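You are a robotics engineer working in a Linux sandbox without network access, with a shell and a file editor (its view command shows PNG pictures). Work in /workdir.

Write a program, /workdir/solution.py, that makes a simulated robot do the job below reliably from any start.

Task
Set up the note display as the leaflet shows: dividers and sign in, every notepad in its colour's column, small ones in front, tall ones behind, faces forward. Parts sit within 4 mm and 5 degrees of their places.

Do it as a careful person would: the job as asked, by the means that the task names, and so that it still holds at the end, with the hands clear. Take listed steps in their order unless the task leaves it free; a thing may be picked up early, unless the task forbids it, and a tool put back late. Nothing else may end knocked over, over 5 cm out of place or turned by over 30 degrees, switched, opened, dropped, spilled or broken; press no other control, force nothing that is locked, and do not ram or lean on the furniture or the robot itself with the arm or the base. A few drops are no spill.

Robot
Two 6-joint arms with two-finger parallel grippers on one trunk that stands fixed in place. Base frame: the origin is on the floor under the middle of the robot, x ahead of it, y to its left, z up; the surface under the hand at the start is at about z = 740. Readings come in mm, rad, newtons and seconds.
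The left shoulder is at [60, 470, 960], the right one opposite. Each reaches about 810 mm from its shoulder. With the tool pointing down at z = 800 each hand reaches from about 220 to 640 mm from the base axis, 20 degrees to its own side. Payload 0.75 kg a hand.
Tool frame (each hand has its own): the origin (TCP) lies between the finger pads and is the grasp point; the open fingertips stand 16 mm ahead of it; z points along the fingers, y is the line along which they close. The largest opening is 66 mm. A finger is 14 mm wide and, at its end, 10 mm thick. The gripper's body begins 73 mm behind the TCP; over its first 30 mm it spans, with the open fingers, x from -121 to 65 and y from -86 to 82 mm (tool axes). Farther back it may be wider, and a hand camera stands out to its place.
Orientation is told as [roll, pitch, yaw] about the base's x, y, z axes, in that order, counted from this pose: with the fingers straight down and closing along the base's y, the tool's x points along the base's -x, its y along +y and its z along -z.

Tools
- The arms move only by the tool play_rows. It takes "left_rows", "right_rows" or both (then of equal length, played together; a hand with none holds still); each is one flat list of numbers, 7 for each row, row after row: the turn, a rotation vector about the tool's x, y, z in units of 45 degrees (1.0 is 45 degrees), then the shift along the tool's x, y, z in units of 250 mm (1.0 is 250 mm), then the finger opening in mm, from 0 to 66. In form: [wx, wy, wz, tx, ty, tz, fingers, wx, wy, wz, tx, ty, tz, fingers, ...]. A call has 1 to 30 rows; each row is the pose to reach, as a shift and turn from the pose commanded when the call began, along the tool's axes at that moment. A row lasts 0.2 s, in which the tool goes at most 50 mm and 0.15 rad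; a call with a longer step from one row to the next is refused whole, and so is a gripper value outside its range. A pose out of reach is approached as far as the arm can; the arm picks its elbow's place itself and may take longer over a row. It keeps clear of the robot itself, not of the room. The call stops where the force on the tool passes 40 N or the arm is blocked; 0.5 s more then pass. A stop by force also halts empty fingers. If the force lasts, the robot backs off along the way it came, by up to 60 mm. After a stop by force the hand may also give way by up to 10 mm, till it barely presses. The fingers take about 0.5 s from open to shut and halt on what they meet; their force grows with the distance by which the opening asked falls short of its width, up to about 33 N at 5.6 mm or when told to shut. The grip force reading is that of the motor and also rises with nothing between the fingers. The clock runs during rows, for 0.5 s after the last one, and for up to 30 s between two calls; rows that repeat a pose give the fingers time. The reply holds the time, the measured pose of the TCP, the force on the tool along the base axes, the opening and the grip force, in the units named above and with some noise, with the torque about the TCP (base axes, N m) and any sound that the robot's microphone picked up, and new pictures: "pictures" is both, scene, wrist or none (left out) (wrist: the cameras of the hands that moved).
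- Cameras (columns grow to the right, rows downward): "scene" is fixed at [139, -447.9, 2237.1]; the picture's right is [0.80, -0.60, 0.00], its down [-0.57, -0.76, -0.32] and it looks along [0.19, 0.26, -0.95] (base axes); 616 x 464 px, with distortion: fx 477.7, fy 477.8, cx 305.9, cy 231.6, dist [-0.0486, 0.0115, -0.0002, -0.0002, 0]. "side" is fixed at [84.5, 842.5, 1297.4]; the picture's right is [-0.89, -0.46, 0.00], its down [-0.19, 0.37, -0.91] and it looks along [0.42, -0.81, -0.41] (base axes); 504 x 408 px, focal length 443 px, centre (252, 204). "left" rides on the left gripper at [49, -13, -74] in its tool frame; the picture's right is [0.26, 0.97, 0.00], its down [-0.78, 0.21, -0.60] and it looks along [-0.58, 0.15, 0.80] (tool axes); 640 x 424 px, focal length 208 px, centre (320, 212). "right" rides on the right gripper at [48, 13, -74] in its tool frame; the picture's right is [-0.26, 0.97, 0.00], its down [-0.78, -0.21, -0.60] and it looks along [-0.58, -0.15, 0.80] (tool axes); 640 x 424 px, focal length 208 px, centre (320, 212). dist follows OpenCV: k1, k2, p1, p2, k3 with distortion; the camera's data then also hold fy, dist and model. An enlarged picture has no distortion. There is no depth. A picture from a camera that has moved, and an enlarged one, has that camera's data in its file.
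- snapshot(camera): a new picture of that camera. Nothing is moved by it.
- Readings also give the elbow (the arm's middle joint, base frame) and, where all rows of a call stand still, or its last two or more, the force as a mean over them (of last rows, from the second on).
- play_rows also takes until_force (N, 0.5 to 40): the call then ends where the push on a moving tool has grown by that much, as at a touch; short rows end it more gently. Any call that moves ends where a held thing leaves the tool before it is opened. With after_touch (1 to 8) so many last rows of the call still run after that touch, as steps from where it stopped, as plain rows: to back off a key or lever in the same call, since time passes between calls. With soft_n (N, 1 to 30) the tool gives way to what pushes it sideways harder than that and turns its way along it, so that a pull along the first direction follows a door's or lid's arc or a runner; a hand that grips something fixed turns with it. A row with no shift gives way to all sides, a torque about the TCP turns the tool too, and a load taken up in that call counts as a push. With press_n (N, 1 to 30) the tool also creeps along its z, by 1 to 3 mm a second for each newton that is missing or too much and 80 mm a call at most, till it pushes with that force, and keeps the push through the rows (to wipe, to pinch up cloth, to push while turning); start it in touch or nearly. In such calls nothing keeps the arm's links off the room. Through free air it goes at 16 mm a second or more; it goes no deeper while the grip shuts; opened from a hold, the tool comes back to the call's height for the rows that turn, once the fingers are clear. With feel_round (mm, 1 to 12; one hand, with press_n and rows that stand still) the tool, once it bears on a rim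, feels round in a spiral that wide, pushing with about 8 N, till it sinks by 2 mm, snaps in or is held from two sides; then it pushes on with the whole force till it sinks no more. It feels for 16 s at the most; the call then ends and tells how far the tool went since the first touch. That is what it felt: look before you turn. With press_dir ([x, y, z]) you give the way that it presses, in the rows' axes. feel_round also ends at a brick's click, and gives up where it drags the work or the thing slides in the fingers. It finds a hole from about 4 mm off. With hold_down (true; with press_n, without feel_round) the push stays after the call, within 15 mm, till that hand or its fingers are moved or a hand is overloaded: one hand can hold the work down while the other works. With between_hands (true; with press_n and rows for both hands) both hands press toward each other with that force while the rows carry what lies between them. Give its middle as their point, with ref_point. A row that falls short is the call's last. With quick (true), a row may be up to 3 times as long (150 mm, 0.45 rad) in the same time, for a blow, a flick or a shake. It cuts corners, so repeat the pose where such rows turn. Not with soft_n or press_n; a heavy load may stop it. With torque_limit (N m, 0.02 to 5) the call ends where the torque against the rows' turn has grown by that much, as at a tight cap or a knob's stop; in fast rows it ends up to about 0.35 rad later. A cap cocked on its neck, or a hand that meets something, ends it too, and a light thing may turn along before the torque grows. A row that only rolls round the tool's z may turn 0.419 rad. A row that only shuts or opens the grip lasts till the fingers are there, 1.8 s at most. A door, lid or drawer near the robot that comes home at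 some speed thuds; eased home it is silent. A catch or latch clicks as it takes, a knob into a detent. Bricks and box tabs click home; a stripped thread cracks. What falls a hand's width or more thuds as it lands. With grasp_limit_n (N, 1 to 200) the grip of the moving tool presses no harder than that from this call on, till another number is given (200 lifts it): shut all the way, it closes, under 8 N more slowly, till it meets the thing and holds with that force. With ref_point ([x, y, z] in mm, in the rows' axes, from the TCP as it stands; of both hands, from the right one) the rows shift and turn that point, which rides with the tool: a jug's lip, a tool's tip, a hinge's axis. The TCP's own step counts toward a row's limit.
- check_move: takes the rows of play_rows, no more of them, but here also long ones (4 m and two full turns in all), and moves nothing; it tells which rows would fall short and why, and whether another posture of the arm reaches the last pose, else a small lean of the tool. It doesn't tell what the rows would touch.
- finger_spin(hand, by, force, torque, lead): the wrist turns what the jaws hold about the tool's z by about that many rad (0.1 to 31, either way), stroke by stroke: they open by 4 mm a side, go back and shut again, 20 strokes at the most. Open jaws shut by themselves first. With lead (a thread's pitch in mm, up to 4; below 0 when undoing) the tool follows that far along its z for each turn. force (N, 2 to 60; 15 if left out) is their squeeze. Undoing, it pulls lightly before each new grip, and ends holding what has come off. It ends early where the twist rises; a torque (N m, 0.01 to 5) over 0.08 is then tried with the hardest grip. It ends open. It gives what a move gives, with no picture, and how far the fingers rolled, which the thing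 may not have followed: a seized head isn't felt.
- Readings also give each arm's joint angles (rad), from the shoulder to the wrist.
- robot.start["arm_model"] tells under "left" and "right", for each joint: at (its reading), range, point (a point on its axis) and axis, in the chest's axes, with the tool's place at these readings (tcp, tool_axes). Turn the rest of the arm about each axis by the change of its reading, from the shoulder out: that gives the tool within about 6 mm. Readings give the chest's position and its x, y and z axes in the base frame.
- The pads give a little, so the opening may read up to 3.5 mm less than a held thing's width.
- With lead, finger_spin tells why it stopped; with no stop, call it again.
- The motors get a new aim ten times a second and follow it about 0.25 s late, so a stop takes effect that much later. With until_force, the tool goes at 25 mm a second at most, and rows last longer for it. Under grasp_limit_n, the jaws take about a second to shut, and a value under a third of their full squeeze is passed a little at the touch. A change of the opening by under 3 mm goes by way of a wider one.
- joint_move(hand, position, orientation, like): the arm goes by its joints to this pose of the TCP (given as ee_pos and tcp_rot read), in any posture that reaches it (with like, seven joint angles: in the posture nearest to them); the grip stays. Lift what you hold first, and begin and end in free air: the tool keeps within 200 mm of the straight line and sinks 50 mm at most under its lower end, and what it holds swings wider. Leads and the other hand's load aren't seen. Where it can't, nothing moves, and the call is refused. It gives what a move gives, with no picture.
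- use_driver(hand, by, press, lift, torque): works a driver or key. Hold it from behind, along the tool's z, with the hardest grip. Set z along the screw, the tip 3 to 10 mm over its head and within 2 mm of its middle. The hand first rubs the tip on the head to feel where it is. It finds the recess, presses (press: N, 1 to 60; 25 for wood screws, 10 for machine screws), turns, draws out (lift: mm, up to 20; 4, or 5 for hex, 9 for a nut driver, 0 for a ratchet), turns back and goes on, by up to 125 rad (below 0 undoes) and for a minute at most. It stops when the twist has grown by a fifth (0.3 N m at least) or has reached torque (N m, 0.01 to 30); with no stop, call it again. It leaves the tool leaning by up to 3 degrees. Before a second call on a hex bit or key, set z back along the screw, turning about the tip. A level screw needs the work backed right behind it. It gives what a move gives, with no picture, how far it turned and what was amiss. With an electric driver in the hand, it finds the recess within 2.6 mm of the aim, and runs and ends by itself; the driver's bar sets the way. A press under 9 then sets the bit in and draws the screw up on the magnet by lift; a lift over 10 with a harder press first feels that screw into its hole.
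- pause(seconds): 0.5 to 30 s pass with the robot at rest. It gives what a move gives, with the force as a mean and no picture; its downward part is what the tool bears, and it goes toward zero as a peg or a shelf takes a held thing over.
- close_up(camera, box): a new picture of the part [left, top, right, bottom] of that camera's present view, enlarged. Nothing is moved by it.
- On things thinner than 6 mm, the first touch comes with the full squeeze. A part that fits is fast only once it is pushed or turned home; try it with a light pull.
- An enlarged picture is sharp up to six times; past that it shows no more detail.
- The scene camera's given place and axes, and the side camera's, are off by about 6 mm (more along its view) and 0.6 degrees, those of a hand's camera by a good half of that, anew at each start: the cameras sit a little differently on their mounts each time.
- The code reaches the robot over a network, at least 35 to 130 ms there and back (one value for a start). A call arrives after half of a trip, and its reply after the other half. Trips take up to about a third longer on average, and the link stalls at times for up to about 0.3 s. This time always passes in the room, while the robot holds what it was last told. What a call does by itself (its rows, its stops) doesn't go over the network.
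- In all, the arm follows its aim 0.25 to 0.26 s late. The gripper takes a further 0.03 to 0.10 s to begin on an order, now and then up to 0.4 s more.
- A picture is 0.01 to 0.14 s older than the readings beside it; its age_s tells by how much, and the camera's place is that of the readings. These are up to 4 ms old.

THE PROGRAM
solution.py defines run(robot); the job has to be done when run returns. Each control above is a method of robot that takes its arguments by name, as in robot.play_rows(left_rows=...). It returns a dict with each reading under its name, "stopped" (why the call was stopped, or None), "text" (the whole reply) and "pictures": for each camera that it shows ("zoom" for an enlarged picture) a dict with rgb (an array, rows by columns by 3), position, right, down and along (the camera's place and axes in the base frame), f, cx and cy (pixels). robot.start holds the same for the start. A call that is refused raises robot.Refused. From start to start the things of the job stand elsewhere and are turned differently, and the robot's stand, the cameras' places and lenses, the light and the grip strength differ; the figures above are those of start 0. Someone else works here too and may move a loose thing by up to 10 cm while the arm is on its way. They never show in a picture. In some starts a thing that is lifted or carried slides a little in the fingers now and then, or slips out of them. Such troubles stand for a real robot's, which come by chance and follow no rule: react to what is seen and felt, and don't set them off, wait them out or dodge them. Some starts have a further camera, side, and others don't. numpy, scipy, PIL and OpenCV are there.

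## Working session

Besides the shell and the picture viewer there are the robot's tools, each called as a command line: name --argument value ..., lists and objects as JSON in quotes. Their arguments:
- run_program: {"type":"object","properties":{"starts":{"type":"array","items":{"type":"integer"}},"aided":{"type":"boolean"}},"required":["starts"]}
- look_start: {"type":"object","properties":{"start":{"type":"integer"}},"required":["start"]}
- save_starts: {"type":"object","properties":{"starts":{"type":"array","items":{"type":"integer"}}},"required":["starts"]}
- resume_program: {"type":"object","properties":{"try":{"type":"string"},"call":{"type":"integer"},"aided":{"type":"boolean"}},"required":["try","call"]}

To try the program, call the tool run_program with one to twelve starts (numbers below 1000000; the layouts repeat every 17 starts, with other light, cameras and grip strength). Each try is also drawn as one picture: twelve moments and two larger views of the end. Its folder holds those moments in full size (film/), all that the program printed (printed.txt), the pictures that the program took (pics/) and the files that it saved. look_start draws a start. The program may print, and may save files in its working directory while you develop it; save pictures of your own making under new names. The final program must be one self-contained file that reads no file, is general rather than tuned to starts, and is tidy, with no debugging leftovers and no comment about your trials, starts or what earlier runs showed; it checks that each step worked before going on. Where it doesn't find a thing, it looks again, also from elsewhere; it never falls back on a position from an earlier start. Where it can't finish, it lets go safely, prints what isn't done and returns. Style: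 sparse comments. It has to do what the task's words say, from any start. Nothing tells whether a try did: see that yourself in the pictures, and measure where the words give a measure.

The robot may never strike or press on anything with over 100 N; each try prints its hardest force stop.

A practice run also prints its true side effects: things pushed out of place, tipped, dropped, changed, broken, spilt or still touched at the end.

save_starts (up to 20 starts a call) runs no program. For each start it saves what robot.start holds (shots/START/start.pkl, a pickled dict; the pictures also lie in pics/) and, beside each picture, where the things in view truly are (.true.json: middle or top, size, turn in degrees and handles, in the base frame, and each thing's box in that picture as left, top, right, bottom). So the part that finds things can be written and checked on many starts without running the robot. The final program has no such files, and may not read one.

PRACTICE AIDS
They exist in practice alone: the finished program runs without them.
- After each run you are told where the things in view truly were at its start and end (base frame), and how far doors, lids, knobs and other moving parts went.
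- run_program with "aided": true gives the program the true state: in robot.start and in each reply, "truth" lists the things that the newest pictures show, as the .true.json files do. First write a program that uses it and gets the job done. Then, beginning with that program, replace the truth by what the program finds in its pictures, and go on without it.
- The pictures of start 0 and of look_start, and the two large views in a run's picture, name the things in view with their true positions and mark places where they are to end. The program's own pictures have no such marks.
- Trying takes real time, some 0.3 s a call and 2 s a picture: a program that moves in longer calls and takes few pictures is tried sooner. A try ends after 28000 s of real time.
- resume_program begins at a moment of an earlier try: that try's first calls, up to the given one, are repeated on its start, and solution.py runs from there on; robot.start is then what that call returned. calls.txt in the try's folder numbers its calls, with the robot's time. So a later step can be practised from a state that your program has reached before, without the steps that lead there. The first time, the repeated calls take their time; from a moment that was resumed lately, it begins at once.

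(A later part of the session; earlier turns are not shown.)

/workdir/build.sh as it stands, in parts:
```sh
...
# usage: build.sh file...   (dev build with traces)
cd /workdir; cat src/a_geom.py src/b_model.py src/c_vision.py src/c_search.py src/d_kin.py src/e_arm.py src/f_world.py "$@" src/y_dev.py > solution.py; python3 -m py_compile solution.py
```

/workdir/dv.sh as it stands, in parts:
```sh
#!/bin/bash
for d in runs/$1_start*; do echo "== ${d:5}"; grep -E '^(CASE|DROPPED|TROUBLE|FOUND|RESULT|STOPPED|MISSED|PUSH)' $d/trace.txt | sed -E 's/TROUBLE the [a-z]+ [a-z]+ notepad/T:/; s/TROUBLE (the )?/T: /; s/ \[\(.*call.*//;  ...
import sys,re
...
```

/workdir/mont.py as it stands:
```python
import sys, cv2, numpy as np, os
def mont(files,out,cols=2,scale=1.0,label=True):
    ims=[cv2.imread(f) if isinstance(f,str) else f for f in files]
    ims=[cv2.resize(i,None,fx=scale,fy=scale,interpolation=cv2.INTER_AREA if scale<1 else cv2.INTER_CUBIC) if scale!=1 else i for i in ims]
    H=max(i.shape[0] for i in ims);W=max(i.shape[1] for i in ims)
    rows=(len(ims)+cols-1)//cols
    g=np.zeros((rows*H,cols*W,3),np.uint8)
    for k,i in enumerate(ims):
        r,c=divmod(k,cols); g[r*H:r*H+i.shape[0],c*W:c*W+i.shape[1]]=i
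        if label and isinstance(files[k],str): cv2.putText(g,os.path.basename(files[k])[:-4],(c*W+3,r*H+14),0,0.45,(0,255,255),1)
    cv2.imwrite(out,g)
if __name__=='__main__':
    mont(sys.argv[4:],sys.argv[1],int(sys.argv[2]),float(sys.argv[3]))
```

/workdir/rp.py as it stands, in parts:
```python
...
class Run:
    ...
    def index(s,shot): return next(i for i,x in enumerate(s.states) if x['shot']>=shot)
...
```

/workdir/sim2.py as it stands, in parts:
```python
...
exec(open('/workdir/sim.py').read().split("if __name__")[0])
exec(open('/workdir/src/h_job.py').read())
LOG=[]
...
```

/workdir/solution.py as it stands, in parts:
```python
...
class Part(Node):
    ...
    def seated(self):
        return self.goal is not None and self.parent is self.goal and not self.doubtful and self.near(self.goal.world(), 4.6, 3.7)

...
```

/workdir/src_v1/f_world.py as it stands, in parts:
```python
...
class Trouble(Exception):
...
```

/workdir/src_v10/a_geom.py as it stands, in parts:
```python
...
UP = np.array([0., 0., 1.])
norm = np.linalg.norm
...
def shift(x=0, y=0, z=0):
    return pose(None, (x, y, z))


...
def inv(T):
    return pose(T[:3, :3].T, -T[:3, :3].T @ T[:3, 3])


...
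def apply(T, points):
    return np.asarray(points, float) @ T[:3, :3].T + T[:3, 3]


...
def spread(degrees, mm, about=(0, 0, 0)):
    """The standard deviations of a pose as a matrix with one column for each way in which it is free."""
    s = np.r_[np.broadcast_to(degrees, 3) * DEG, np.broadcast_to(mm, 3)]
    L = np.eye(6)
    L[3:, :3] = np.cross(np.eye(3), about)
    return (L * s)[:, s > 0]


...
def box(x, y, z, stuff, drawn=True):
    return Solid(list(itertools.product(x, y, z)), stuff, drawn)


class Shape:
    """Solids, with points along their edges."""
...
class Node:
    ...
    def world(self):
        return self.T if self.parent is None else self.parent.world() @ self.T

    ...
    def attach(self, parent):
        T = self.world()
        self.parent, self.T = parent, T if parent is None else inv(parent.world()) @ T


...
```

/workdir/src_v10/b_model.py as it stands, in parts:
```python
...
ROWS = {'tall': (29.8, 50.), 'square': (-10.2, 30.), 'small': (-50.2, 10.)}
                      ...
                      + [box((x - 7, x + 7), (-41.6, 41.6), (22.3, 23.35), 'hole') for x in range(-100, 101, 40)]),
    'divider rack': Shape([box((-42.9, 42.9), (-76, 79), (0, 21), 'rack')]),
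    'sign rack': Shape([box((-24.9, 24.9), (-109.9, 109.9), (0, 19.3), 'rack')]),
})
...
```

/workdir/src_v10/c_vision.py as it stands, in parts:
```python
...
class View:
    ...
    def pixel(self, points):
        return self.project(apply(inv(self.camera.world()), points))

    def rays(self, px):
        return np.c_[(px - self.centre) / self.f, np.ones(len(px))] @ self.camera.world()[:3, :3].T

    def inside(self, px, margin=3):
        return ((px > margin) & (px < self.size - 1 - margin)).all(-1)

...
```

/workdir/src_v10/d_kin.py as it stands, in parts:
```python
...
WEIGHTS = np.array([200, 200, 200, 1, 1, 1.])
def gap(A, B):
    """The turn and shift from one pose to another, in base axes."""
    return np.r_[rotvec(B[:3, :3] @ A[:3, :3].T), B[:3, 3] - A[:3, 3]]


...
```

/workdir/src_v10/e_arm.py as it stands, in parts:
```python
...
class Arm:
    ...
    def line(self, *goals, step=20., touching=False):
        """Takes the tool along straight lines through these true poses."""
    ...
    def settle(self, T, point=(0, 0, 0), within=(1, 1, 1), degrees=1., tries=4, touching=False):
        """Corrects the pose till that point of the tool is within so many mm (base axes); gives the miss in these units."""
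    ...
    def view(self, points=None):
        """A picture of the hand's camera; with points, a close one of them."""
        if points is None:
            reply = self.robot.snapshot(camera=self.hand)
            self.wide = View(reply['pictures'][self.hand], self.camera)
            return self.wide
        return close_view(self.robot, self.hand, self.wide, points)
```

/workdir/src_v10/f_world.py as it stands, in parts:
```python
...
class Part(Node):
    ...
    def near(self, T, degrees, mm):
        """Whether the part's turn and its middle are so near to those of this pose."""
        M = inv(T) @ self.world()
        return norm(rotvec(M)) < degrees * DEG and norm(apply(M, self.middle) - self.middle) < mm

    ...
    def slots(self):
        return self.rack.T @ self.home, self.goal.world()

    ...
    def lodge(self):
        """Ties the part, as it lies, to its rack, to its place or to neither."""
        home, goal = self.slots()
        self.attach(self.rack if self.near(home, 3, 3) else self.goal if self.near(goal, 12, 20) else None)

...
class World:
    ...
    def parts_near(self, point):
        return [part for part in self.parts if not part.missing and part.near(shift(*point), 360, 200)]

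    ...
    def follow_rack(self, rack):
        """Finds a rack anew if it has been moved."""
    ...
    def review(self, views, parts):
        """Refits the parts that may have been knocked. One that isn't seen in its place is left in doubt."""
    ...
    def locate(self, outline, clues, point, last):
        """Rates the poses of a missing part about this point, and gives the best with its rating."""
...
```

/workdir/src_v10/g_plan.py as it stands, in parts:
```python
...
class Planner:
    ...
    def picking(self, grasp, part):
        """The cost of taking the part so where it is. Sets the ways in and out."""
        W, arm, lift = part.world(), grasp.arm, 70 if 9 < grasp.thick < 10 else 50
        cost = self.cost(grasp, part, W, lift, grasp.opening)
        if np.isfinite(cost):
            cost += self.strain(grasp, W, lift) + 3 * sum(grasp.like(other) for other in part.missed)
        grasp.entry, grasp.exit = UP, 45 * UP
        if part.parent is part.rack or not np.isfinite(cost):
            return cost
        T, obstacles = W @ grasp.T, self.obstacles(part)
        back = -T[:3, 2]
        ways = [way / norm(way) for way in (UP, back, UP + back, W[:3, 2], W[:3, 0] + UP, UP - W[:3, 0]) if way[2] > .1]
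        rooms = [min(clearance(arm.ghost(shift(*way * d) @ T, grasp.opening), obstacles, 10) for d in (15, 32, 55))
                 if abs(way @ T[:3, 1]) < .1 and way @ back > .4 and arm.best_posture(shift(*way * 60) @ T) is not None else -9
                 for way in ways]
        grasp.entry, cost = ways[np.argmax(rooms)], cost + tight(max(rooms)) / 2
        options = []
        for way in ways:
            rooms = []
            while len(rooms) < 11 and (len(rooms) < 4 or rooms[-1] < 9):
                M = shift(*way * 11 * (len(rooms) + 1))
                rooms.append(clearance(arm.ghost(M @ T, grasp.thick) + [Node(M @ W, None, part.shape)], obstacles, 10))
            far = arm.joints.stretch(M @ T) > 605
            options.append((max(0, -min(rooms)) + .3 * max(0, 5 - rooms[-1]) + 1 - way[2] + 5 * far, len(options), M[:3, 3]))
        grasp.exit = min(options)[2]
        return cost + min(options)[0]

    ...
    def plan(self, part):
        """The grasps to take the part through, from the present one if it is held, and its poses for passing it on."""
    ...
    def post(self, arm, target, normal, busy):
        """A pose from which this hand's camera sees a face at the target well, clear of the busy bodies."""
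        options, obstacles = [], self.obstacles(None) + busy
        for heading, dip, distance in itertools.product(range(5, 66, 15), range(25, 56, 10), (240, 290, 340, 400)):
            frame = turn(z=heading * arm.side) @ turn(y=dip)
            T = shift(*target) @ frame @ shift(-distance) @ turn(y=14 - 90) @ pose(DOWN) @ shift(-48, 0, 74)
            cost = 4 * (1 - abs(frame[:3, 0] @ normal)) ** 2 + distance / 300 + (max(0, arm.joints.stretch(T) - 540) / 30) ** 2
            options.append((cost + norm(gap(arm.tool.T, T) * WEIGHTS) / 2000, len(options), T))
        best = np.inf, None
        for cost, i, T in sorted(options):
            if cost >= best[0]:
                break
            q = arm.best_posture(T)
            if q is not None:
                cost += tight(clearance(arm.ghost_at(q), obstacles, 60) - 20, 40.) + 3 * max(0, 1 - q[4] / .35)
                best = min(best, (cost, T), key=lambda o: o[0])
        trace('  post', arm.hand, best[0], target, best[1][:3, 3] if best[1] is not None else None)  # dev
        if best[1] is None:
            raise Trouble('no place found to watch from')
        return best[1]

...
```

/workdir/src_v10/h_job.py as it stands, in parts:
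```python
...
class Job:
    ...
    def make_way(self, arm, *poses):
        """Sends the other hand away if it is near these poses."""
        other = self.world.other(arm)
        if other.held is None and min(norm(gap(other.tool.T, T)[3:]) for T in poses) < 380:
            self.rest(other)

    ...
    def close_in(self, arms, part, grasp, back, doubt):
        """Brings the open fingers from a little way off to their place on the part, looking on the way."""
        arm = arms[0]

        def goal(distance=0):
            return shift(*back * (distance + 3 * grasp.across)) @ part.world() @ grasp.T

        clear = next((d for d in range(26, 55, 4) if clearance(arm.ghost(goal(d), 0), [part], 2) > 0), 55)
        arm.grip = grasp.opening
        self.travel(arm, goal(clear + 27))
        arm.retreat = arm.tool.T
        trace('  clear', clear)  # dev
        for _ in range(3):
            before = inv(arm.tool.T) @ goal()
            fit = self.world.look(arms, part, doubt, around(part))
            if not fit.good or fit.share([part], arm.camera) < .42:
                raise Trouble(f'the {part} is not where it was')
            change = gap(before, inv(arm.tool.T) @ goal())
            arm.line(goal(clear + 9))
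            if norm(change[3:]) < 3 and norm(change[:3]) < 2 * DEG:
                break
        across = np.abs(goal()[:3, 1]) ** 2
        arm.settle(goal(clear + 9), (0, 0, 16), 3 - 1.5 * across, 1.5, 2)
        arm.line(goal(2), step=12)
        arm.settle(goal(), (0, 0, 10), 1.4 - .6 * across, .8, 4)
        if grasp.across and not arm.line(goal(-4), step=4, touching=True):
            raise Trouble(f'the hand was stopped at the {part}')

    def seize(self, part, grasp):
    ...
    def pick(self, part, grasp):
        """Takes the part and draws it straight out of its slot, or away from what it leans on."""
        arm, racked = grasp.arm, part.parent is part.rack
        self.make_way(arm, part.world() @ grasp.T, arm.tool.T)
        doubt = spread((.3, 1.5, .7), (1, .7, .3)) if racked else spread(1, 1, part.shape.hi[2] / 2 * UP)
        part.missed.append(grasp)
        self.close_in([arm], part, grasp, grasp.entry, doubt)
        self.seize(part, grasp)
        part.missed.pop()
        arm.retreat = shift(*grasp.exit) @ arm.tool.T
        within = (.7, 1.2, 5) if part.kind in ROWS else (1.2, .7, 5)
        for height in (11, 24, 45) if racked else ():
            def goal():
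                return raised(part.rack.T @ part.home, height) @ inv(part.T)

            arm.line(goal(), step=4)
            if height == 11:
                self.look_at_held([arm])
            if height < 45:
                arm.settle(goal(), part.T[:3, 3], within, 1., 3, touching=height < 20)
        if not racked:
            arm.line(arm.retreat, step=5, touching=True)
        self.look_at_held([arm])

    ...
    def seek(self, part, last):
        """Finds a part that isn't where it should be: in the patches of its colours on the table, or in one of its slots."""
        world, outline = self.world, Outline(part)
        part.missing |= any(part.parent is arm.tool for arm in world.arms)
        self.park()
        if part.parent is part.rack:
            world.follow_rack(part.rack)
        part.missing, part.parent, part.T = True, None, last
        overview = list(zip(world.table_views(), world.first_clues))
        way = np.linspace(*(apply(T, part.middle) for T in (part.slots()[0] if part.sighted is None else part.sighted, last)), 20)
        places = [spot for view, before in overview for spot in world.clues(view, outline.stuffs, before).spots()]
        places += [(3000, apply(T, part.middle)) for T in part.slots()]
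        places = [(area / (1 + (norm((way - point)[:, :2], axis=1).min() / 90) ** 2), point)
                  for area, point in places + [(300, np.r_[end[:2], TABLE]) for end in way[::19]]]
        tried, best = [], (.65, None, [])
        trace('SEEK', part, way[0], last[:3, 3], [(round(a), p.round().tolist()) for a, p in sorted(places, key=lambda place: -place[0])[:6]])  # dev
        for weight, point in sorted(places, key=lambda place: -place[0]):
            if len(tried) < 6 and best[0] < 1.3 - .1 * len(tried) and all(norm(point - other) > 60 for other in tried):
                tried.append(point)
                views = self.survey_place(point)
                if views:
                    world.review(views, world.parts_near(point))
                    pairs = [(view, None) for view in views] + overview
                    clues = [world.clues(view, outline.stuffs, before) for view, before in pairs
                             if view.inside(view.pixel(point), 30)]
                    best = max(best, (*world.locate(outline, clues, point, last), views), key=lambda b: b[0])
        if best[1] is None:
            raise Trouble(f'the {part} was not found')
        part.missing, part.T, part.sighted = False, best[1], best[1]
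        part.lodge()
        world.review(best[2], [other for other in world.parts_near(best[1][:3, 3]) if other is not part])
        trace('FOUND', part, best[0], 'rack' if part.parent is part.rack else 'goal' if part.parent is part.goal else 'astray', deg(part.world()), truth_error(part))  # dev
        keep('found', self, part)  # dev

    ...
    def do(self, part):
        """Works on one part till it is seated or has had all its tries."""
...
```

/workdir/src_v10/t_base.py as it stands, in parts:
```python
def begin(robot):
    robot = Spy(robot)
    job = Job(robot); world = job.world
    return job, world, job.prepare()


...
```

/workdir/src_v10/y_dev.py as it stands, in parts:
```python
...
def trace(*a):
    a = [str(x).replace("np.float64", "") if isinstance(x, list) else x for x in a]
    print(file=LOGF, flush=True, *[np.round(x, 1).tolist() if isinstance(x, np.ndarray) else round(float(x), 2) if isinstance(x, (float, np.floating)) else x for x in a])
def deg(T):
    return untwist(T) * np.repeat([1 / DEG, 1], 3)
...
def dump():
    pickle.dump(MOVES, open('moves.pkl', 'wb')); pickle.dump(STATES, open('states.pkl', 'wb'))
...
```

View /workdir/v/a.png

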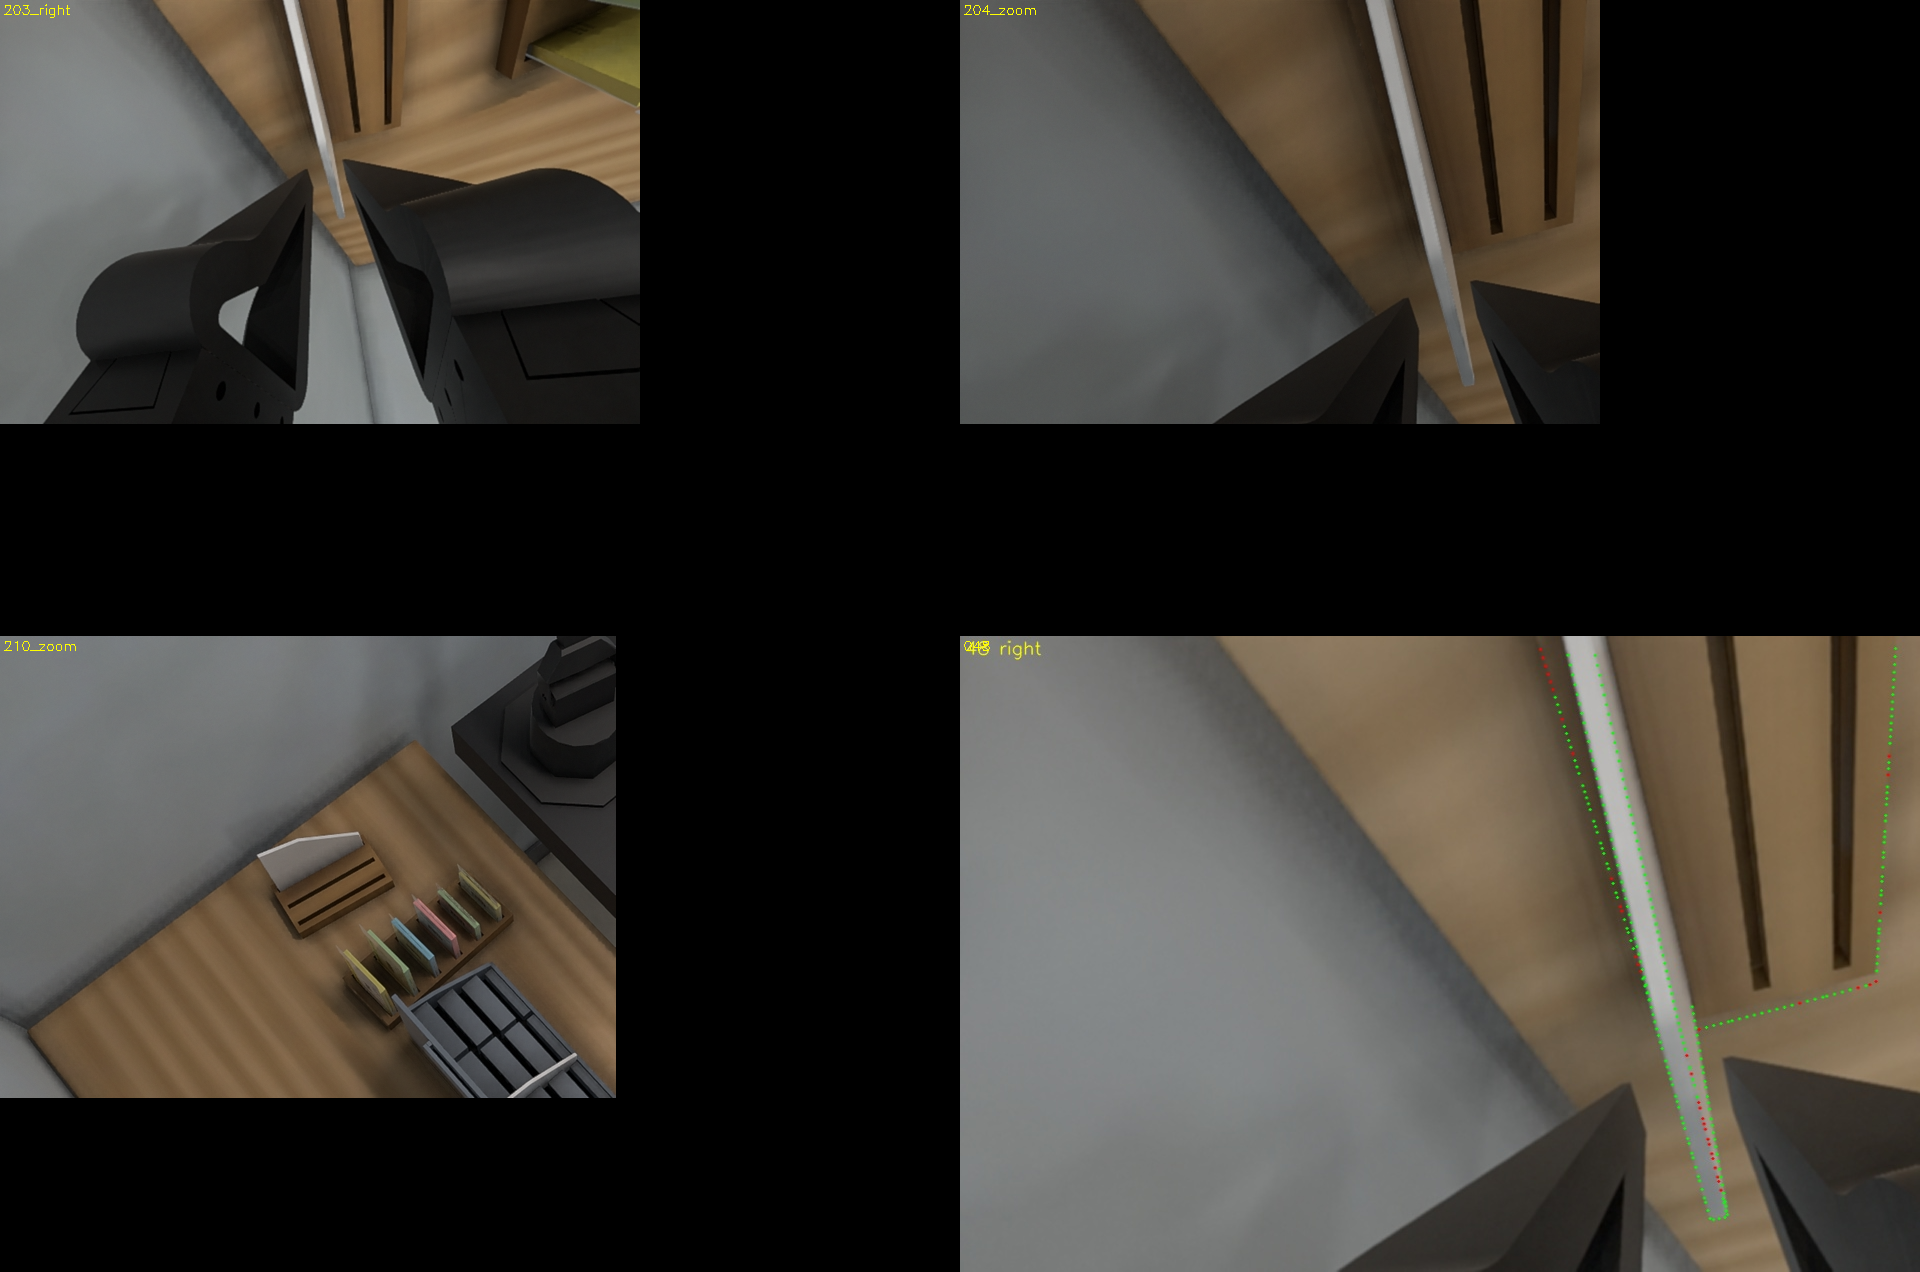

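```bash
cd /workdir; ls runs | tail -80 | awk -F_ '{print $1}' | uniq -c; for d in runs/04[1-8]*; do [ -f $d/states.pkl ] && [ -d $d/pics ] && echo -n "$d "; done; echo; nproc; cat > ms.py <<'E'
"""measure the slots of the divider and sign racks"""
from rp import *
def top_points(view,rack,px,z):
    W=rack.world(); C=view.camera.world(); o=apply(inv(W),C[:3,3]); d=view.rays(np.array(px,float))@W[:3,:3]
    return o+d*((z-o[2])/d[:,2])[:,None]
def rectify(view,rack,z,xs,ys,sc=5):
    X,Y=np.meshgrid(np.arange(*xs,1/sc),np.arange(*ys,1/sc)); P=np.c_[X.ravel(),Y.ravel(),np.full(X.size,z)]
    px=view.pixel(apply(rack.world(),P)).reshape(*X.shape,2).astype(np.float32)
    im=cv2.remap(view.image,px[...,0],px[...,1],cv2.INTER_LINEAR); im=(255*(np.clip(im[:,:,::-1],0,255)/255)**.6).astype(np.uint8)
    for y in range(-120,121,10):
        if ys[0]<y<ys[1]: v=int((y-ys[0])*sc); cv2.line(im,(0,v),(12,v),(0,255,255),1); cv2.putText(im,str(y),(14,v+4),0,.4,(0,255,255),1)
    for x in range(-60,61,10):
        if xs[0]<x<xs[1]: u=int((x-xs[0])*sc); cv2.line(im,(u,0),(u,12),(0,255,255),1); cv2.putText(im,str(x),(u-8,24),0,.35,(0,255,255),1)
    return im
E

```

```text
      1 035
      6 036
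      3 037
      4 038
      8 039
      3 040
     10 041
      6 042
      1 043
      3 044
     12 045
      1 046
      5 047
      3 048
     12 049
      2 050
runs/041_start48 runs/041_start50 runs/041_start51 runs/041_start52 runs/041_start53 runs/041_start54 runs/041_start55 runs/041_start56 runs/041_start57 runs/041_start58 runs/043_start48 runs/044_start48 runs/044_start49 runs/044_start50 
2
```

```bash
cd /workdir; cat > ms2.py <<'E'
from ms import *
ims=[]
for st in (50,51,52,53,54):
    r=Run('041',st); L=open(r.dir+'/trace.txt').read().split('\n')
    plans=[i for i,l in enumerate(L) if l.startswith('PLAN divider')]
    # a watch view after all dividers are out would be best; use the first look at the last divider
    i=plans[-1]; shot=int(next(l for l in L[i:] if 'look right' in l).split()[-1])
    w,views,free=r.get(r.index(shot))
    ims.append(rectify(views[0],w.racks[2],21,(-50,50),(-90,90),3.5))
cv2.imwrite('v/a.png',np.hstack(ims)[:, :1750])
E
python3 ms2.py
```

```text
(no output)
```

View /workdir/v/a.png

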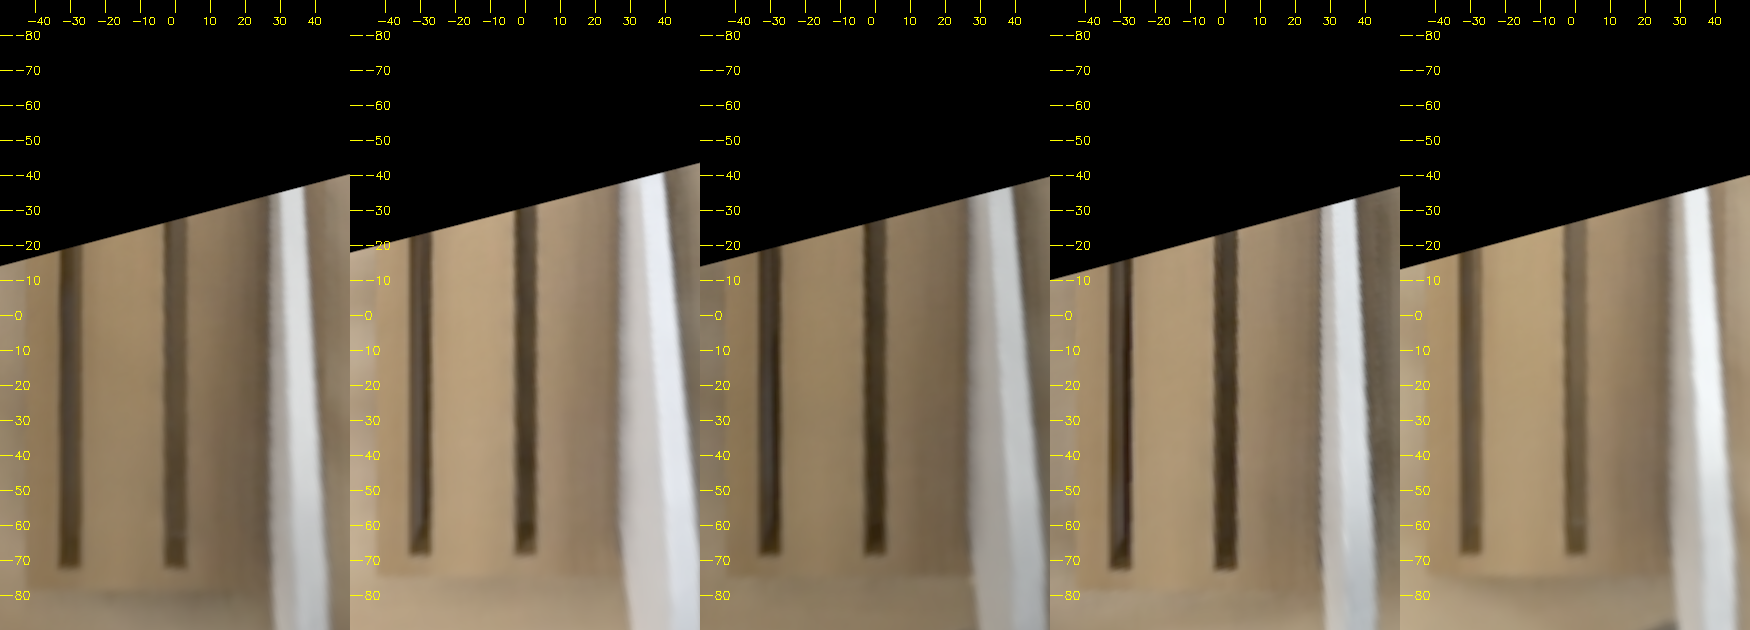

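```bash
cd /workdir; python3 - <<'E'
import re
def sub(f,a,b):
    s=open(f).read(); assert s.count(a)==1,(f,a,s.count(a)); open(f,'w').write(s.replace(a,b))
sub('src/b_model.py',"""    'divider rack': Shape([box((-42.9, 42.9), (-76, 79), (0, 21), 'rack')]),
""","""    'divider rack': Shape([box((-42.9, 42.9), (-77.9, 77.9), (0, 21), 'rack')]
                          + [box((x - 3.2, x + 3.2), (-71.8, 71.8), (20, 21.05), 'hole') for x in (-30, 0, 30)]),
""")
sub('src/g_plan.py',"grasp.entry, grasp.exit = UP, 45 * UP","grasp.entry, grasp.exit = W[:3, 2], 45 * UP")
sub('src/g_plan.py',"itertools.product(range(5, 66, 15), range(25, 56, 10), (240, 290, 340, 400))","itertools.product(range(-55, 66, 15), range(25, 56, 10), (240, 290, 340, 400))")
sub('src/g_plan.py',"options.append((cost + norm(gap(arm.tool.T, T) * WEIGHTS) / 2000, len(options), T))","options.append((cost + 20 * (heading < 0) + norm(gap(arm.tool.T, T) * WEIGHTS) / 2000, len(options), T))")
sub('src/h_job.py',"""        arm = arms[0]

        def goal(distance=0):
            return shift(*back * (distance + 3 * grasp.across)) @ part.world() @ grasp.T
""","""        arm, back = arms[0], back @ part.world()[:3, :3]

        def goal(distance=0):
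            return part.world() @ shift(*back * (distance + 3 * grasp.across)) @ grasp.T
""")
sub('src/h_job.py',"""        arm.line(goal(2), step=12)
        arm.settle(""","""        arm.line(goal(2), step=12)
        trace('  entered', deg(inv(goal()) @ arm.tool.T))  # dev
        if norm(gap(arm.tool.T, goal())[3:]) > 14:
            raise Trouble(f'the hand was stopped at the {part}')
        arm.settle(""")
sub('src/h_job.py',"""        doubt = spread((.3, 1.5, .7), (1, .7, .3)) if racked else spread(1, 1, part.shape.hi[2] / 2 * UP)
""","""        lean = 1.5 if part.kind in ROWS else 2.5
        doubt = spread((.3, lean, .7), (1, .7, .3)) if racked else spread(1, 1, part.shape.hi[2] / 2 * UP)
""")
sub('src/h_job.py',"""        if part.parent is part.rack:
            world.follow_rack(part.rack)
""","""        if norm(gap(last, part.slots()[0])[3:]) < 9:
            world.follow_rack(part.rack)
""")
sub('src/h_job.py',"""                if views:
                    world.review(views, world.parts_near(point))
                    pairs = [(view, None) for view in views] + overview
                    clues = [world.clues(view, outline.stuffs, before) for view, before in pairs
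                             if view.inside(view.pixel(point), 30)]
                    best = max(best, (*world.locate(outline, clues, point, last), views), key=lambda b: b[0])
        if best[1] is None:
""","""                world.review(views, world.parts_near(point))
                pairs = [(view, None) for view in views] + overview
                clues = [world.clues(view, outline.stuffs, before) for view, before in pairs if view.inside(view.pixel(point), 30)]
                if clues:
                    best = max(best, (*world.locate(outline, clues, point, last), views), key=lambda b: b[0])
        if best[1] is None:
            part.T = last
""")
sub('src/f_world.py',"""        home, goal = self.slots()
        self.attach(self.rack if self.near(home, 3, 3) else""","""        (home, goal), play = self.slots(), 3 if self.kind in ROWS else 9
        self.attach(self.rack if self.near(home, play, play) else""")
E
cat src/c_search.py | sed -n 1,140p; cat src/t_base.py src/t_div.py; cat build.sh
```

```text
# ---------------------------------------------------------------- looking for a part that fell

TINTS = {
    'wood': (167, 132, 92), 'rack': (106, 79, 50), 'case': (94, 98, 102), 'floor': (42, 40, 38), 'hole': (71, 56, 34),
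    'white': (189, 177, 160), 'print': (78, 54, 50), 'yellow': (158, 142, 70), 'blue': (102, 127, 136), 'green': (131, 141, 95),
    'pink': (174, 110, 103),
}


class Clues:
    """For a view, where the known bodies don't account for its colours and those of a lost part do."""
    STEP = 3

    def __init__(self, view, bodies, stuffs=(), before=None):
        self.view = view
        xs, ys = (np.arange(1, n, self.STEP) for n in view.size)
        px = np.stack(np.meshgrid(xs, ys), 2)
        eye, self.rays = view.camera.world()[:3, 3], view.rays(px.reshape(-1, 2))
        batches = [cast(eye, rays, bodies) for rays in np.array_split(self.rays, 8)]
        depth, body, solid, normal = (np.concatenate(a) for a in zip(*batches))
        self.depth, known = depth.reshape(px.shape[:2]), stuff_at(bodies, body, solid).reshape(px.shape[:2])
        seen = self.seen = np.log(cv2.blur(view.image, (2, 2))[px[..., 1], px[..., 0]] + 8)
        usual = {s: np.median(seen[known == s], 0) for s in TINTS if (known == s).sum() > 40}
        casts = [usual[s] - np.log(np.add(TINTS[s], 8)) for s in usual if s not in ('hole', 'floor', 'print')]
        light = np.median(casts, 0) if casts else 0

        def misfit(s):
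            d = seen - usual.get(s, np.log(np.add(TINTS[s], 8)) + light)
            bright, tint = d.mean(2), norm(d @ CHROMA, axis=2)
            return (tint / (.13 if s == 'print' else .07)) ** 2 + np.where(bright > 0, bright / .3, bright / .45) ** 2

        def near(mask):
            return cv2.dilate(mask.astype(np.uint8), np.ones((3, 3))) > 0

        ground = np.min([np.where(near(known == s), misfit(s), 16) for s in TINTS], 0)
        blind = near(~np.isin(known, list(TINTS)))
        if before is not None:
            same, d = ~near(np.abs(np.minimum(self.depth, 1e4) - np.minimum(before.depth, 1e4)) > 3), seen - before.seen
            d -= np.median(d[same], 0)
            changed = (norm(d @ CHROMA, axis=2) / .05) ** 2 + np.where(d.mean(2) > 0, d.mean(2) / .08, d.mean(2) / .35) ** 2
            ground, blind = np.where(same, np.minimum(changed, 16), ground), blind & ~same
        self.maps = np.array([np.where(blind, 0, np.clip((ground - np.minimum(misfit(s), 16)) / 6, -1, 1))
                              for s in stuffs], np.float32)

    def scale(self, point):
        """Cells for each mm at this point."""
        return self.view.f / self.STEP / max(apply(inv(self.view.camera.world()), point)[2], 60)

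    def spots(self):
        """The area of each patch of the part's colours, and a point on what lies behind it."""
        strong = (self.maps.max(0) > .6) & (self.depth < 1e4)
        strong = cv2.morphologyEx(strong.astype(np.uint8), cv2.MORPH_OPEN, np.ones((2, 2)))
        area = strong * np.minimum(self.depth * self.STEP / self.view.f, 10) ** 2
        patches = (cv2.connectedComponents(cv2.dilate(strong, np.ones((3, 3))))[1] * strong).ravel()
        eye, areas = self.view.camera.world()[:3, 3], np.bincount(patches, area.ravel())
        return [(areas[k], eye + self.rays[patches == k].mean(0) * np.median(self.depth.ravel()[patches == k]))
                for k in np.flatnonzero(areas > 150)]


class Outline:
    """Points on a part's faces, with their areas as vectors and their stuffs, to lay over the clues."""

    def __init__(self, part):
        self.part, points, areas, names = part, [], [], []
        for solid in part.shape.solids:
            for plane in solid.planes:
                face = solid.points[np.abs(solid.points @ plane[:3] + plane[3]) < 1e-4]
                frame = np.linalg.svd(face - face.mean(0))[2][:2]
                flat = (face - face.mean(0)) @ frame.T
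                size = np.ptp(flat, axis=0)
                cells = np.ceil(size / 11)
                grid = np.array(list(itertools.product(*((np.arange(n) + .5) / n for n in cells)))) * size + flat.min(0)
                for p in grid @ frame + face.mean(0):
                    depths = [(s.planes @ np.r_[p + .05 * plane[:3], 1]).max() for s in part.shape.solids]
                    if min(depths) > 0 and (solid.planes @ np.r_[p, 1]).max() < .01 and size.min() > 1:
                        points.append(p - part.middle)
                        areas.append(plane[:3] * np.prod(size / cells))
                        names.append(part.colour if solid.stuff == 'paper' else solid.stuff)
        self.points, self.areas = np.array(points, np.float32), np.array(areas, np.float32)
        self.stuffs, self.kinds = np.unique(names, return_inverse=True)

    def rate(self, clues, R, places, blur, every=1):
        """For these turns and places: the clues that the part covers, less what speaks against it, and its area in view."""
        R, points, total, seen = R.astype(np.float32), self.points[::every], 0, 0
        for clue in clues:
            C = clue.view.camera.world().astype(np.float32)
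            M = (C[:3, :3].T @ R).transpose(0, 2, 1)
            local = points @ M + ((places - C[:3, 3]) @ C[:3, :3]).astype(np.float32)[:, None]
            x, y = (np.clip(a / clue.STEP + 1, 0, n + 1).astype(np.int32)
                    for a, n in zip(np.moveaxis(clue.view.project(local), 2, 0), clue.depth.shape[::-1]))
            shown = np.maximum(0, -np.einsum('nki,nki->nk', self.areas[::every] @ M, local)) / norm(local, axis=2)
            shown *= local[..., 2] < np.pad(clue.depth, 1)[y, x] + blur
            maps = np.array([np.pad(cv2.GaussianBlur(m, (0, 0), blur * clue.scale(places.mean(0))), 1) for m in clue.maps])
            total, seen = total + (shown * maps[self.kinds[::every], y, x]).sum(1), seen + shown.sum(1)
        return total * every, seen * every

    def cover(self, clues):
        """How well the part, as it lies now, suits the clues, from -1 to 1."""
        W = self.part.world()
        total, seen = self.rate(clues, W[None, :3, :3], apply(W, [self.part.middle]), 1.2)
        return total[0] / (seen[0] + 300 * len(clues))

    def poses(self, clues, bodies, near, count=5):
        """The poses about this point that suit the clues best without cutting into the bodies."""
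        rng, reach = np.random.default_rng(0), np.arange(-198, 200, 4.)
        depth = cast(np.r_[near[:2], TABLE + 1e5], corners(reach, reach, [-1e5]) / 1e5, bodies)[0]
        relief = cv2.erode(TABLE + np.maximum(1e5 - depth, 0).reshape(len(reach), -1), np.ones((3, 3)))

        def rate(turns, places, blur, every):
            R = turns.as_matrix()
            p = self.points[::2 * every] @ R.transpose(0, 2, 1).astype(np.float32) + places[:, None].astype(np.float32)
            x, y = (np.clip((p[..., i] - near[i] + 200) / 4, 0, len(reach) - 1).astype(np.int32) for i in (0, 1))
            sunk = np.clip((relief[x, y] - p[..., 2]) / blur - .5, 0, 8)
            return self.rate(clues, R, places, blur, every)[0] - 200 * sunk.max(1) - 3000 * sunk.mean(1)

        turns = Rotation.random(30000, random_state=0)
        places = near + rng.normal(size=(len(turns), 3)) * 22 + 15 * UP
        order = np.argsort(-rate(turns, places, 7, 3))
        for keep, degrees, mm in ((240, 14, 9), (160, 10, 7), (100, 7, 5), (60, 5, 3.5),
                                  (40, 4, 2.5), (30, 3, 2), (24, 2, 1.5), (20, 1.5, 1)):
            each = 6000 // keep
            which = np.repeat(order[:keep], each)
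            steps = rng.normal(size=(len(which), 6)) * rng.uniform(.2, 1, (len(which), 1))
            steps[::each] = 0
            turns, places = Rotation.from_rotvec(steps[:, :3] * degrees * DEG) * turns[which], places[which] + steps[:, 3:] * mm
            rating = rate(turns, places, max(mm / 2, 1.2), 2 if mm > 4 else 1)
            order = rating.reshape(keep, each).argmax(1) + each * np.arange(keep)
            order = order[np.argsort(-rating[order])]
        kept = []
        for i in order:
            T = pose(turns[i].as_matrix(), places[i]) @ shift(*-self.part.middle)
            if len(kept) < count and all(norm(gap(T, other) * WEIGHTS) > 25 for other in kept):
                kept.append(T)
        return kept



def begin(robot):
    robot = Spy(robot)
    job = Job(robot); world = job.world
    return job, world, job.prepare()


def fell(job, part, xy, lean, yaws=range(-180, 180, 15), height=2):
    """Takes a part from its rack and lets it fall over at this place (display frame). lean > 0: face up."""
    world = job.world
    grasps = [g for arm in world.arms for g in usual_grasps(arm, part)]
    options = []
    for g in sorted(grasps, key=lambda g: g.cost):
        c = job.planner.picking(g, part)
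        if c > 4: continue
        for yaw in yaws:
            W = turn(z=yaw) @ turn(y=lean)
            mid = apply(turn(z=yaw) @ turn(y=90 * np.sign(lean)), part.middle)
            W = shift(*(world.display.T[:2, 3] + xy - mid[:2]), TABLE + 5 + height) @ W
            if g.arm.joints.stretch(W @ g.T) < 585:
                k = c + job.planner.cost(g, part, W, 50, 50)
                if k < 6: options.append((k + job.planner.strain(g, W, 50) + list(yaws).index(yaw) * .01, len(options), g, W))
        if options and min(options)[0] < 1.5: break
    c, i, g, W = min(options)
    job.pick(part, g); arm = g.arm
    job.travel(arm, raised(W @ inv(part.T), 50)); arm.line(W @ inv(part.T), step=10)
    part.attach(None); arm.held = None
    arm.squeeze(50); arm.line(arm.tool.T @ shift(z=-35), raised(arm.tool.T @ shift(z=-35), 40))
    trace('FELLED', part, c, deg(W))
    job.seek(part, part.T)


def run(robot):
    global TRIES
    TRIES = 3
    job, world, order = begin(robot)
    trace('RACKS', *[deg(r.T) for r in world.racks])
    for part in order[:3]:
        job.do(part)
    print([(p.seated(), p.tries) for p in order[:3]])
    dump()
#!/bin/bash
# usage: build.sh file...   (dev build with traces)
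cd /workdir; cat src/a_geom.py src/b_model.py src/c_vision.py src/c_search.py src/d_kin.py src/e_arm.py src/f_world.py "$@" src/y_dev.py > solution.py; python3 -m py_compile solution.py
```

```bash
cd /workdir; python3 - <<'E'
def sub(f,a,b):
    s=open(f).read(); assert s.count(a)==1,(f,a,s.count(a)); open(f,'w').write(s.replace(a,b))
sub('src/h_job.py',"""                world.review(views, world.parts_near(point))
                pairs = [(view, None) for view in views] + overview
                clues = [world.clues(view, outline.stuffs, before) for view, before in pairs if view.inside(view.pixel(point), 30)]
                if clues:
""","""                if views:
                    world.review(views, world.parts_near(point))
                    pairs = [(view, None) for view in views] + overview
                    clues = [world.clues(view, outline.stuffs, before) for view, before in pairs
                             if view.inside(view.pixel(point), 30)]
""")
E
cat > src/t_div2.py <<'E'


def tip_over(job, part, way):
    g = job.planner.plan(part)[0][0]; arm = g.arm
    job.make_way(arm, part.world() @ g.T, arm.tool.T)
    job.close_in([arm], part, g, g.entry, spread((.3, 2.5, .7), (1, .7, .3)))
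    T, n = arm.tool.T, part.world()[:3, 0] * way
    arm.line(shift(*n * 13) @ T, step=3, touching=True)
    arm.line(shift(*n * 9) @ T, step=3, touching=True)
    arm.line(shift(*n * 14 + 55 * UP) @ T, step=8)
    arm.retreat = None
    trace('TIPPED', way)


def run(robot):
    global TRIES
    TRIES = 3
    job, world, order = begin(robot)
    trace('RACKS', *[deg(r.T) for r in world.racks])
    way = 1 if int(world.racks[2].T[0, 3]) % 2 else -1
    job.do(order[0])
    tip_over(job, order[1], way)
    job.do(order[1])
    tip_over(job, order[2], -way)
    order[2].doubtful = True
    job.do(order[2])
    print([(p.seated(), p.tries) for p in order[:3]])
    dump()
E
diff -r src_v10 src | grep -v t_div; ./build.sh src/g_plan.py src/h_job.py src/t_base.py src/t_div2.py; python3 chk.py solution.py
```

```text
diff -r src_v10/b_model.py src/b_model.py
62c62,63
<     'divider rack': Shape([box((-42.9, 42.9), (-76, 79), (0, 21), 'rack')]),
---
>     'divider rack': Shape([box((-42.9, 42.9), (-77.9, 77.9), (0, 21), 'rack')]
>                           + [box((x - 3.2, x + 3.2), (-71.8, 71.8), (20, 21.05), 'hole') for x in (-30, 0, 30)]),
diff -r src_v10/f_world.py src/f_world.py
28,29c28,29
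<         home, goal = self.slots()
<         self.attach(self.rack if self.near(home, 3, 3) else self.goal if self.near(goal, 12, 20) else None)
---
>         (home, goal), play = self.slots(), 3 if self.kind in ROWS else 9
>         self.attach(self.rack if self.near(home, play, play) else self.goal if self.near(goal, 12, 20) else None)
diff -r src_v10/g_plan.py src/g_plan.py
121c121
<         grasp.entry, grasp.exit = UP, 45 * UP
---
>         grasp.entry, grasp.exit = W[:3, 2], 45 * UP
246c246
<         for heading, dip, distance in itertools.product(range(5, 66, 15), range(25, 56, 10), (240, 290, 340, 400)):
---
>         for heading, dip, distance in itertools.product(range(-55, 66, 15), range(25, 56, 10), (240, 290, 340, 400)):
250c250
<             options.append((cost + norm(gap(arm.tool.T, T) * WEIGHTS) / 2000, len(options), T))
---
>             options.append((cost + 20 * (heading < 0) + norm(gap(arm.tool.T, T) * WEIGHTS) / 2000, len(options), T))
diff -r src_v10/h_job.py src/h_job.py
98c98
<         arm = arms[0]
---
>         arm, back = arms[0], back @ part.world()[:3, :3]
101c101
<             return shift(*back * (distance + 3 * grasp.across)) @ part.world() @ grasp.T
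---
>             return part.world() @ shift(*back * (distance + 3 * grasp.across)) @ grasp.T
119a120,122
>         trace('  entered', deg(inv(goal()) @ arm.tool.T))  # dev
>         if norm(gap(arm.tool.T, goal())[3:]) > 14:
>             raise Trouble(f'the hand was stopped at the {part}')
137c140,141
<         doubt = spread((.3, 1.5, .7), (1, .7, .3)) if racked else spread(1, 1, part.shape.hi[2] / 2 * UP)
---
>         lean = 1.5 if part.kind in ROWS else 2.5
>         doubt = spread((.3, lean, .7), (1, .7, .3)) if racked else spread(1, 1, part.shape.hi[2] / 2 * UP)
300c304
<         if part.parent is part.rack:
---
>         if norm(gap(last, part.slots()[0])[3:]) < 9:
321a326
>             part.T = last
unused globals {'run', 'fell', 'fetch', 'pad_shape', 'true_of', 'T00'}
unused methods {'persistent_id', '__getattr__', '__str__', 'persistent_load'}
unread attrs set()
```

run_program --starts '[850021,73]' --aided true

```text
start 850021: the program ran to its end; ended at 304 s after 285 calls; force stops 0; side effects: none; picture: runs/051_start850021/film.png
truly, at the start (base frame, mm): small bagged notepad middle [313.0, 175.0, 784.0], turned -91.0 degrees; small bagged notepad middle [353.0, 174.0, 784.0], turned -91.0 degrees; square bagged notepad middle [393.0, 173.0, 796.0], turned -91.0 degrees; square bagged notepad middle [433.0, 172.0, 796.0], turned -91.0 degrees; tall bagged notepad middle [473.0, 171.0, 812.0], turned -91.0 degrees; tall bagged notepad middle [513.0, 170.0, 812.0], turned -91.0 degrees; small bagged notepad middle [314.0, -357.0, 784.0], turned -84.0 degrees; small bagged notepad middle [354.0, -353.0, 784.0], turned -84.0 degrees; square bagged notepad middle [394.0, -349.0, 796.0], turned -84.0 degrees; square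 bagged notepad middle [434.0, -345.0, 796.0], turned -84.0 degrees; tall bagged notepad middle [474.0, -341.0, 812.0], turned -84.0 degrees; tall bagged notepad middle [513.0, -336.0, 812.0], turned -84.0 degrees; display divider middle [469.0, -482.0, 805.0], turned -63.0 degrees; display divider middle [483.0, -509.0, 805.0], turned -63.0 degrees; display divider middle [497.0, -535.0, 805.0], turned -63.0 degrees; header sign middle [373.0, 290.0, 788.0], turned 2.0 degrees
truly, at the end (base frame, mm): small bagged notepad middle [313.0, 175.0, 784.0], turned -91.0 degrees; small bagged notepad middle [353.0, 174.0, 784.0], turned -91.0 degrees; square bagged notepad middle [393.0, 173.0, 796.0], turned -91.0 degrees; square bagged notepad middle [433.0, 172.0, 796.0], turned -91.0 degrees; tall bagged notepad middle [473.0, 171.0, 812.0], turned -91.0 degrees; tall bagged notepad middle [513.0, 170.0, 812.0], turned -91.0 degrees; small bagged notepad middle [314.0, -357.0, 784.0], turned -84.0 degrees; small bagged notepad middle [354.0, -353.0, 784.0], turned -84.0 degrees; square bagged notepad middle [394.0, -349.0, 796.0], turned -84.0 degrees; square bagged notepad middle [434.0, -345.0, 796.0], turned -84.0 degrees; tall bagged notepad middle [474.0, -341.0, 812.0], turned -84.0 degrees; tall bagged notepad middle [513.0, -336.0, 812.0], turned -84.0 degrees; display divider middle [473.0, -2.0, 809.0], turned -90.0 degrees; display divider middle [474.0, -90.0, 809.0], turned -90.0 degrees; display divider middle [328.0, -94.0, 742.0], turned 130.0 degrees; header sign middle [373.0, 290.0, 788.0], turned 2.0 degrees
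[(np.True_, 1), (np.True_, 1), (False, 3)]

start 73: the program ran to its end; ended at 292 s after 287 calls; force stops 0; side effects: none; picture: runs/051_start73/film.png
truly, at the start (base frame, mm): small bagged notepad middle [279.0, 129.0, 784.0], turned -89.0 degrees; small bagged notepad middle [319.0, 130.0, 784.0], turned -89.0 degrees; square bagged notepad middle [359.0, 131.0, 796.0], turned -89.0 degrees; square bagged notepad middle [399.0, 131.0, 796.0], turned -89.0 degrees; tall bagged notepad middle [439.0, 132.0, 812.0], turned -89.0 degrees; tall bagged notepad middle [479.0, 132.0, 812.0], turned -89.0 degrees; small bagged notepad middle [299.0, -403.0, 784.0], turned -87.0 degrees; small bagged notepad middle [339.0, -401.0, 784.0], turned -87.0 degrees; square bagged notepad middle [378.0, -399.0, 796.0], turned -87.0 degrees; square bagged notepad middle [418.0, -397.0, 796.0], turned -87.0 degrees; tall bagged notepad middle [458.0, -396.0, 812.0], turned -87.0 degrees; tall bagged notepad middle [498.0, -394.0, 812.0], turned -87.0 degrees; display divider middle [446.0, -534.0, 805.0], turned -99.0 degrees; display divider middle [441.0, -564.0, 805.0], turned -99.0 degrees; display divider middle [437.0, -594.0, 805.0], turned -99.0 degrees; header sign middle [378.0, 242.0, 788.0], turned 1.0 degrees
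truly, at the end (base frame, mm): small bagged notepad middle [279.0, 129.0, 784.0], turned -89.0 degrees; small bagged notepad middle [319.0, 130.0, 784.0], turned -89.0 degrees; square bagged notepad middle [359.0, 131.0, 796.0], turned -89.0 degrees; square bagged notepad middle [399.0, 131.0, 796.0], turned -89.0 degrees; tall bagged notepad middle [439.0, 132.0, 812.0], turned -89.0 degrees; tall bagged notepad middle [479.0, 132.0, 812.0], turned -89.0 degrees; small bagged notepad middle [299.0, -403.0, 784.0], turned -87.0 degrees; small bagged notepad middle [339.0, -401.0, 784.0], turned -87.0 degrees; square bagged notepad middle [378.0, -399.0, 796.0], turned -87.0 degrees; square bagged notepad middle [418.0, -397.0, 796.0], turned -87.0 degrees; tall bagged notepad middle [458.0, -396.0, 812.0], turned -87.0 degrees; tall bagged notepad middle [498.0, -394.0, 812.0], turned -87.0 degrees; display divider middle [424.0, -52.0, 809.0], turned -90.0 degrees; display divider middle [423.0, -140.0, 809.0], turned -90.0 degrees; display divider middle [425.0, -228.0, 809.0], turned -90.0 degrees; header sign middle [378.0, 242.0, 788.0], turned 1.0 degrees
[(np.True_, 1), (np.True_, 1), (np.True_, 1)]
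```

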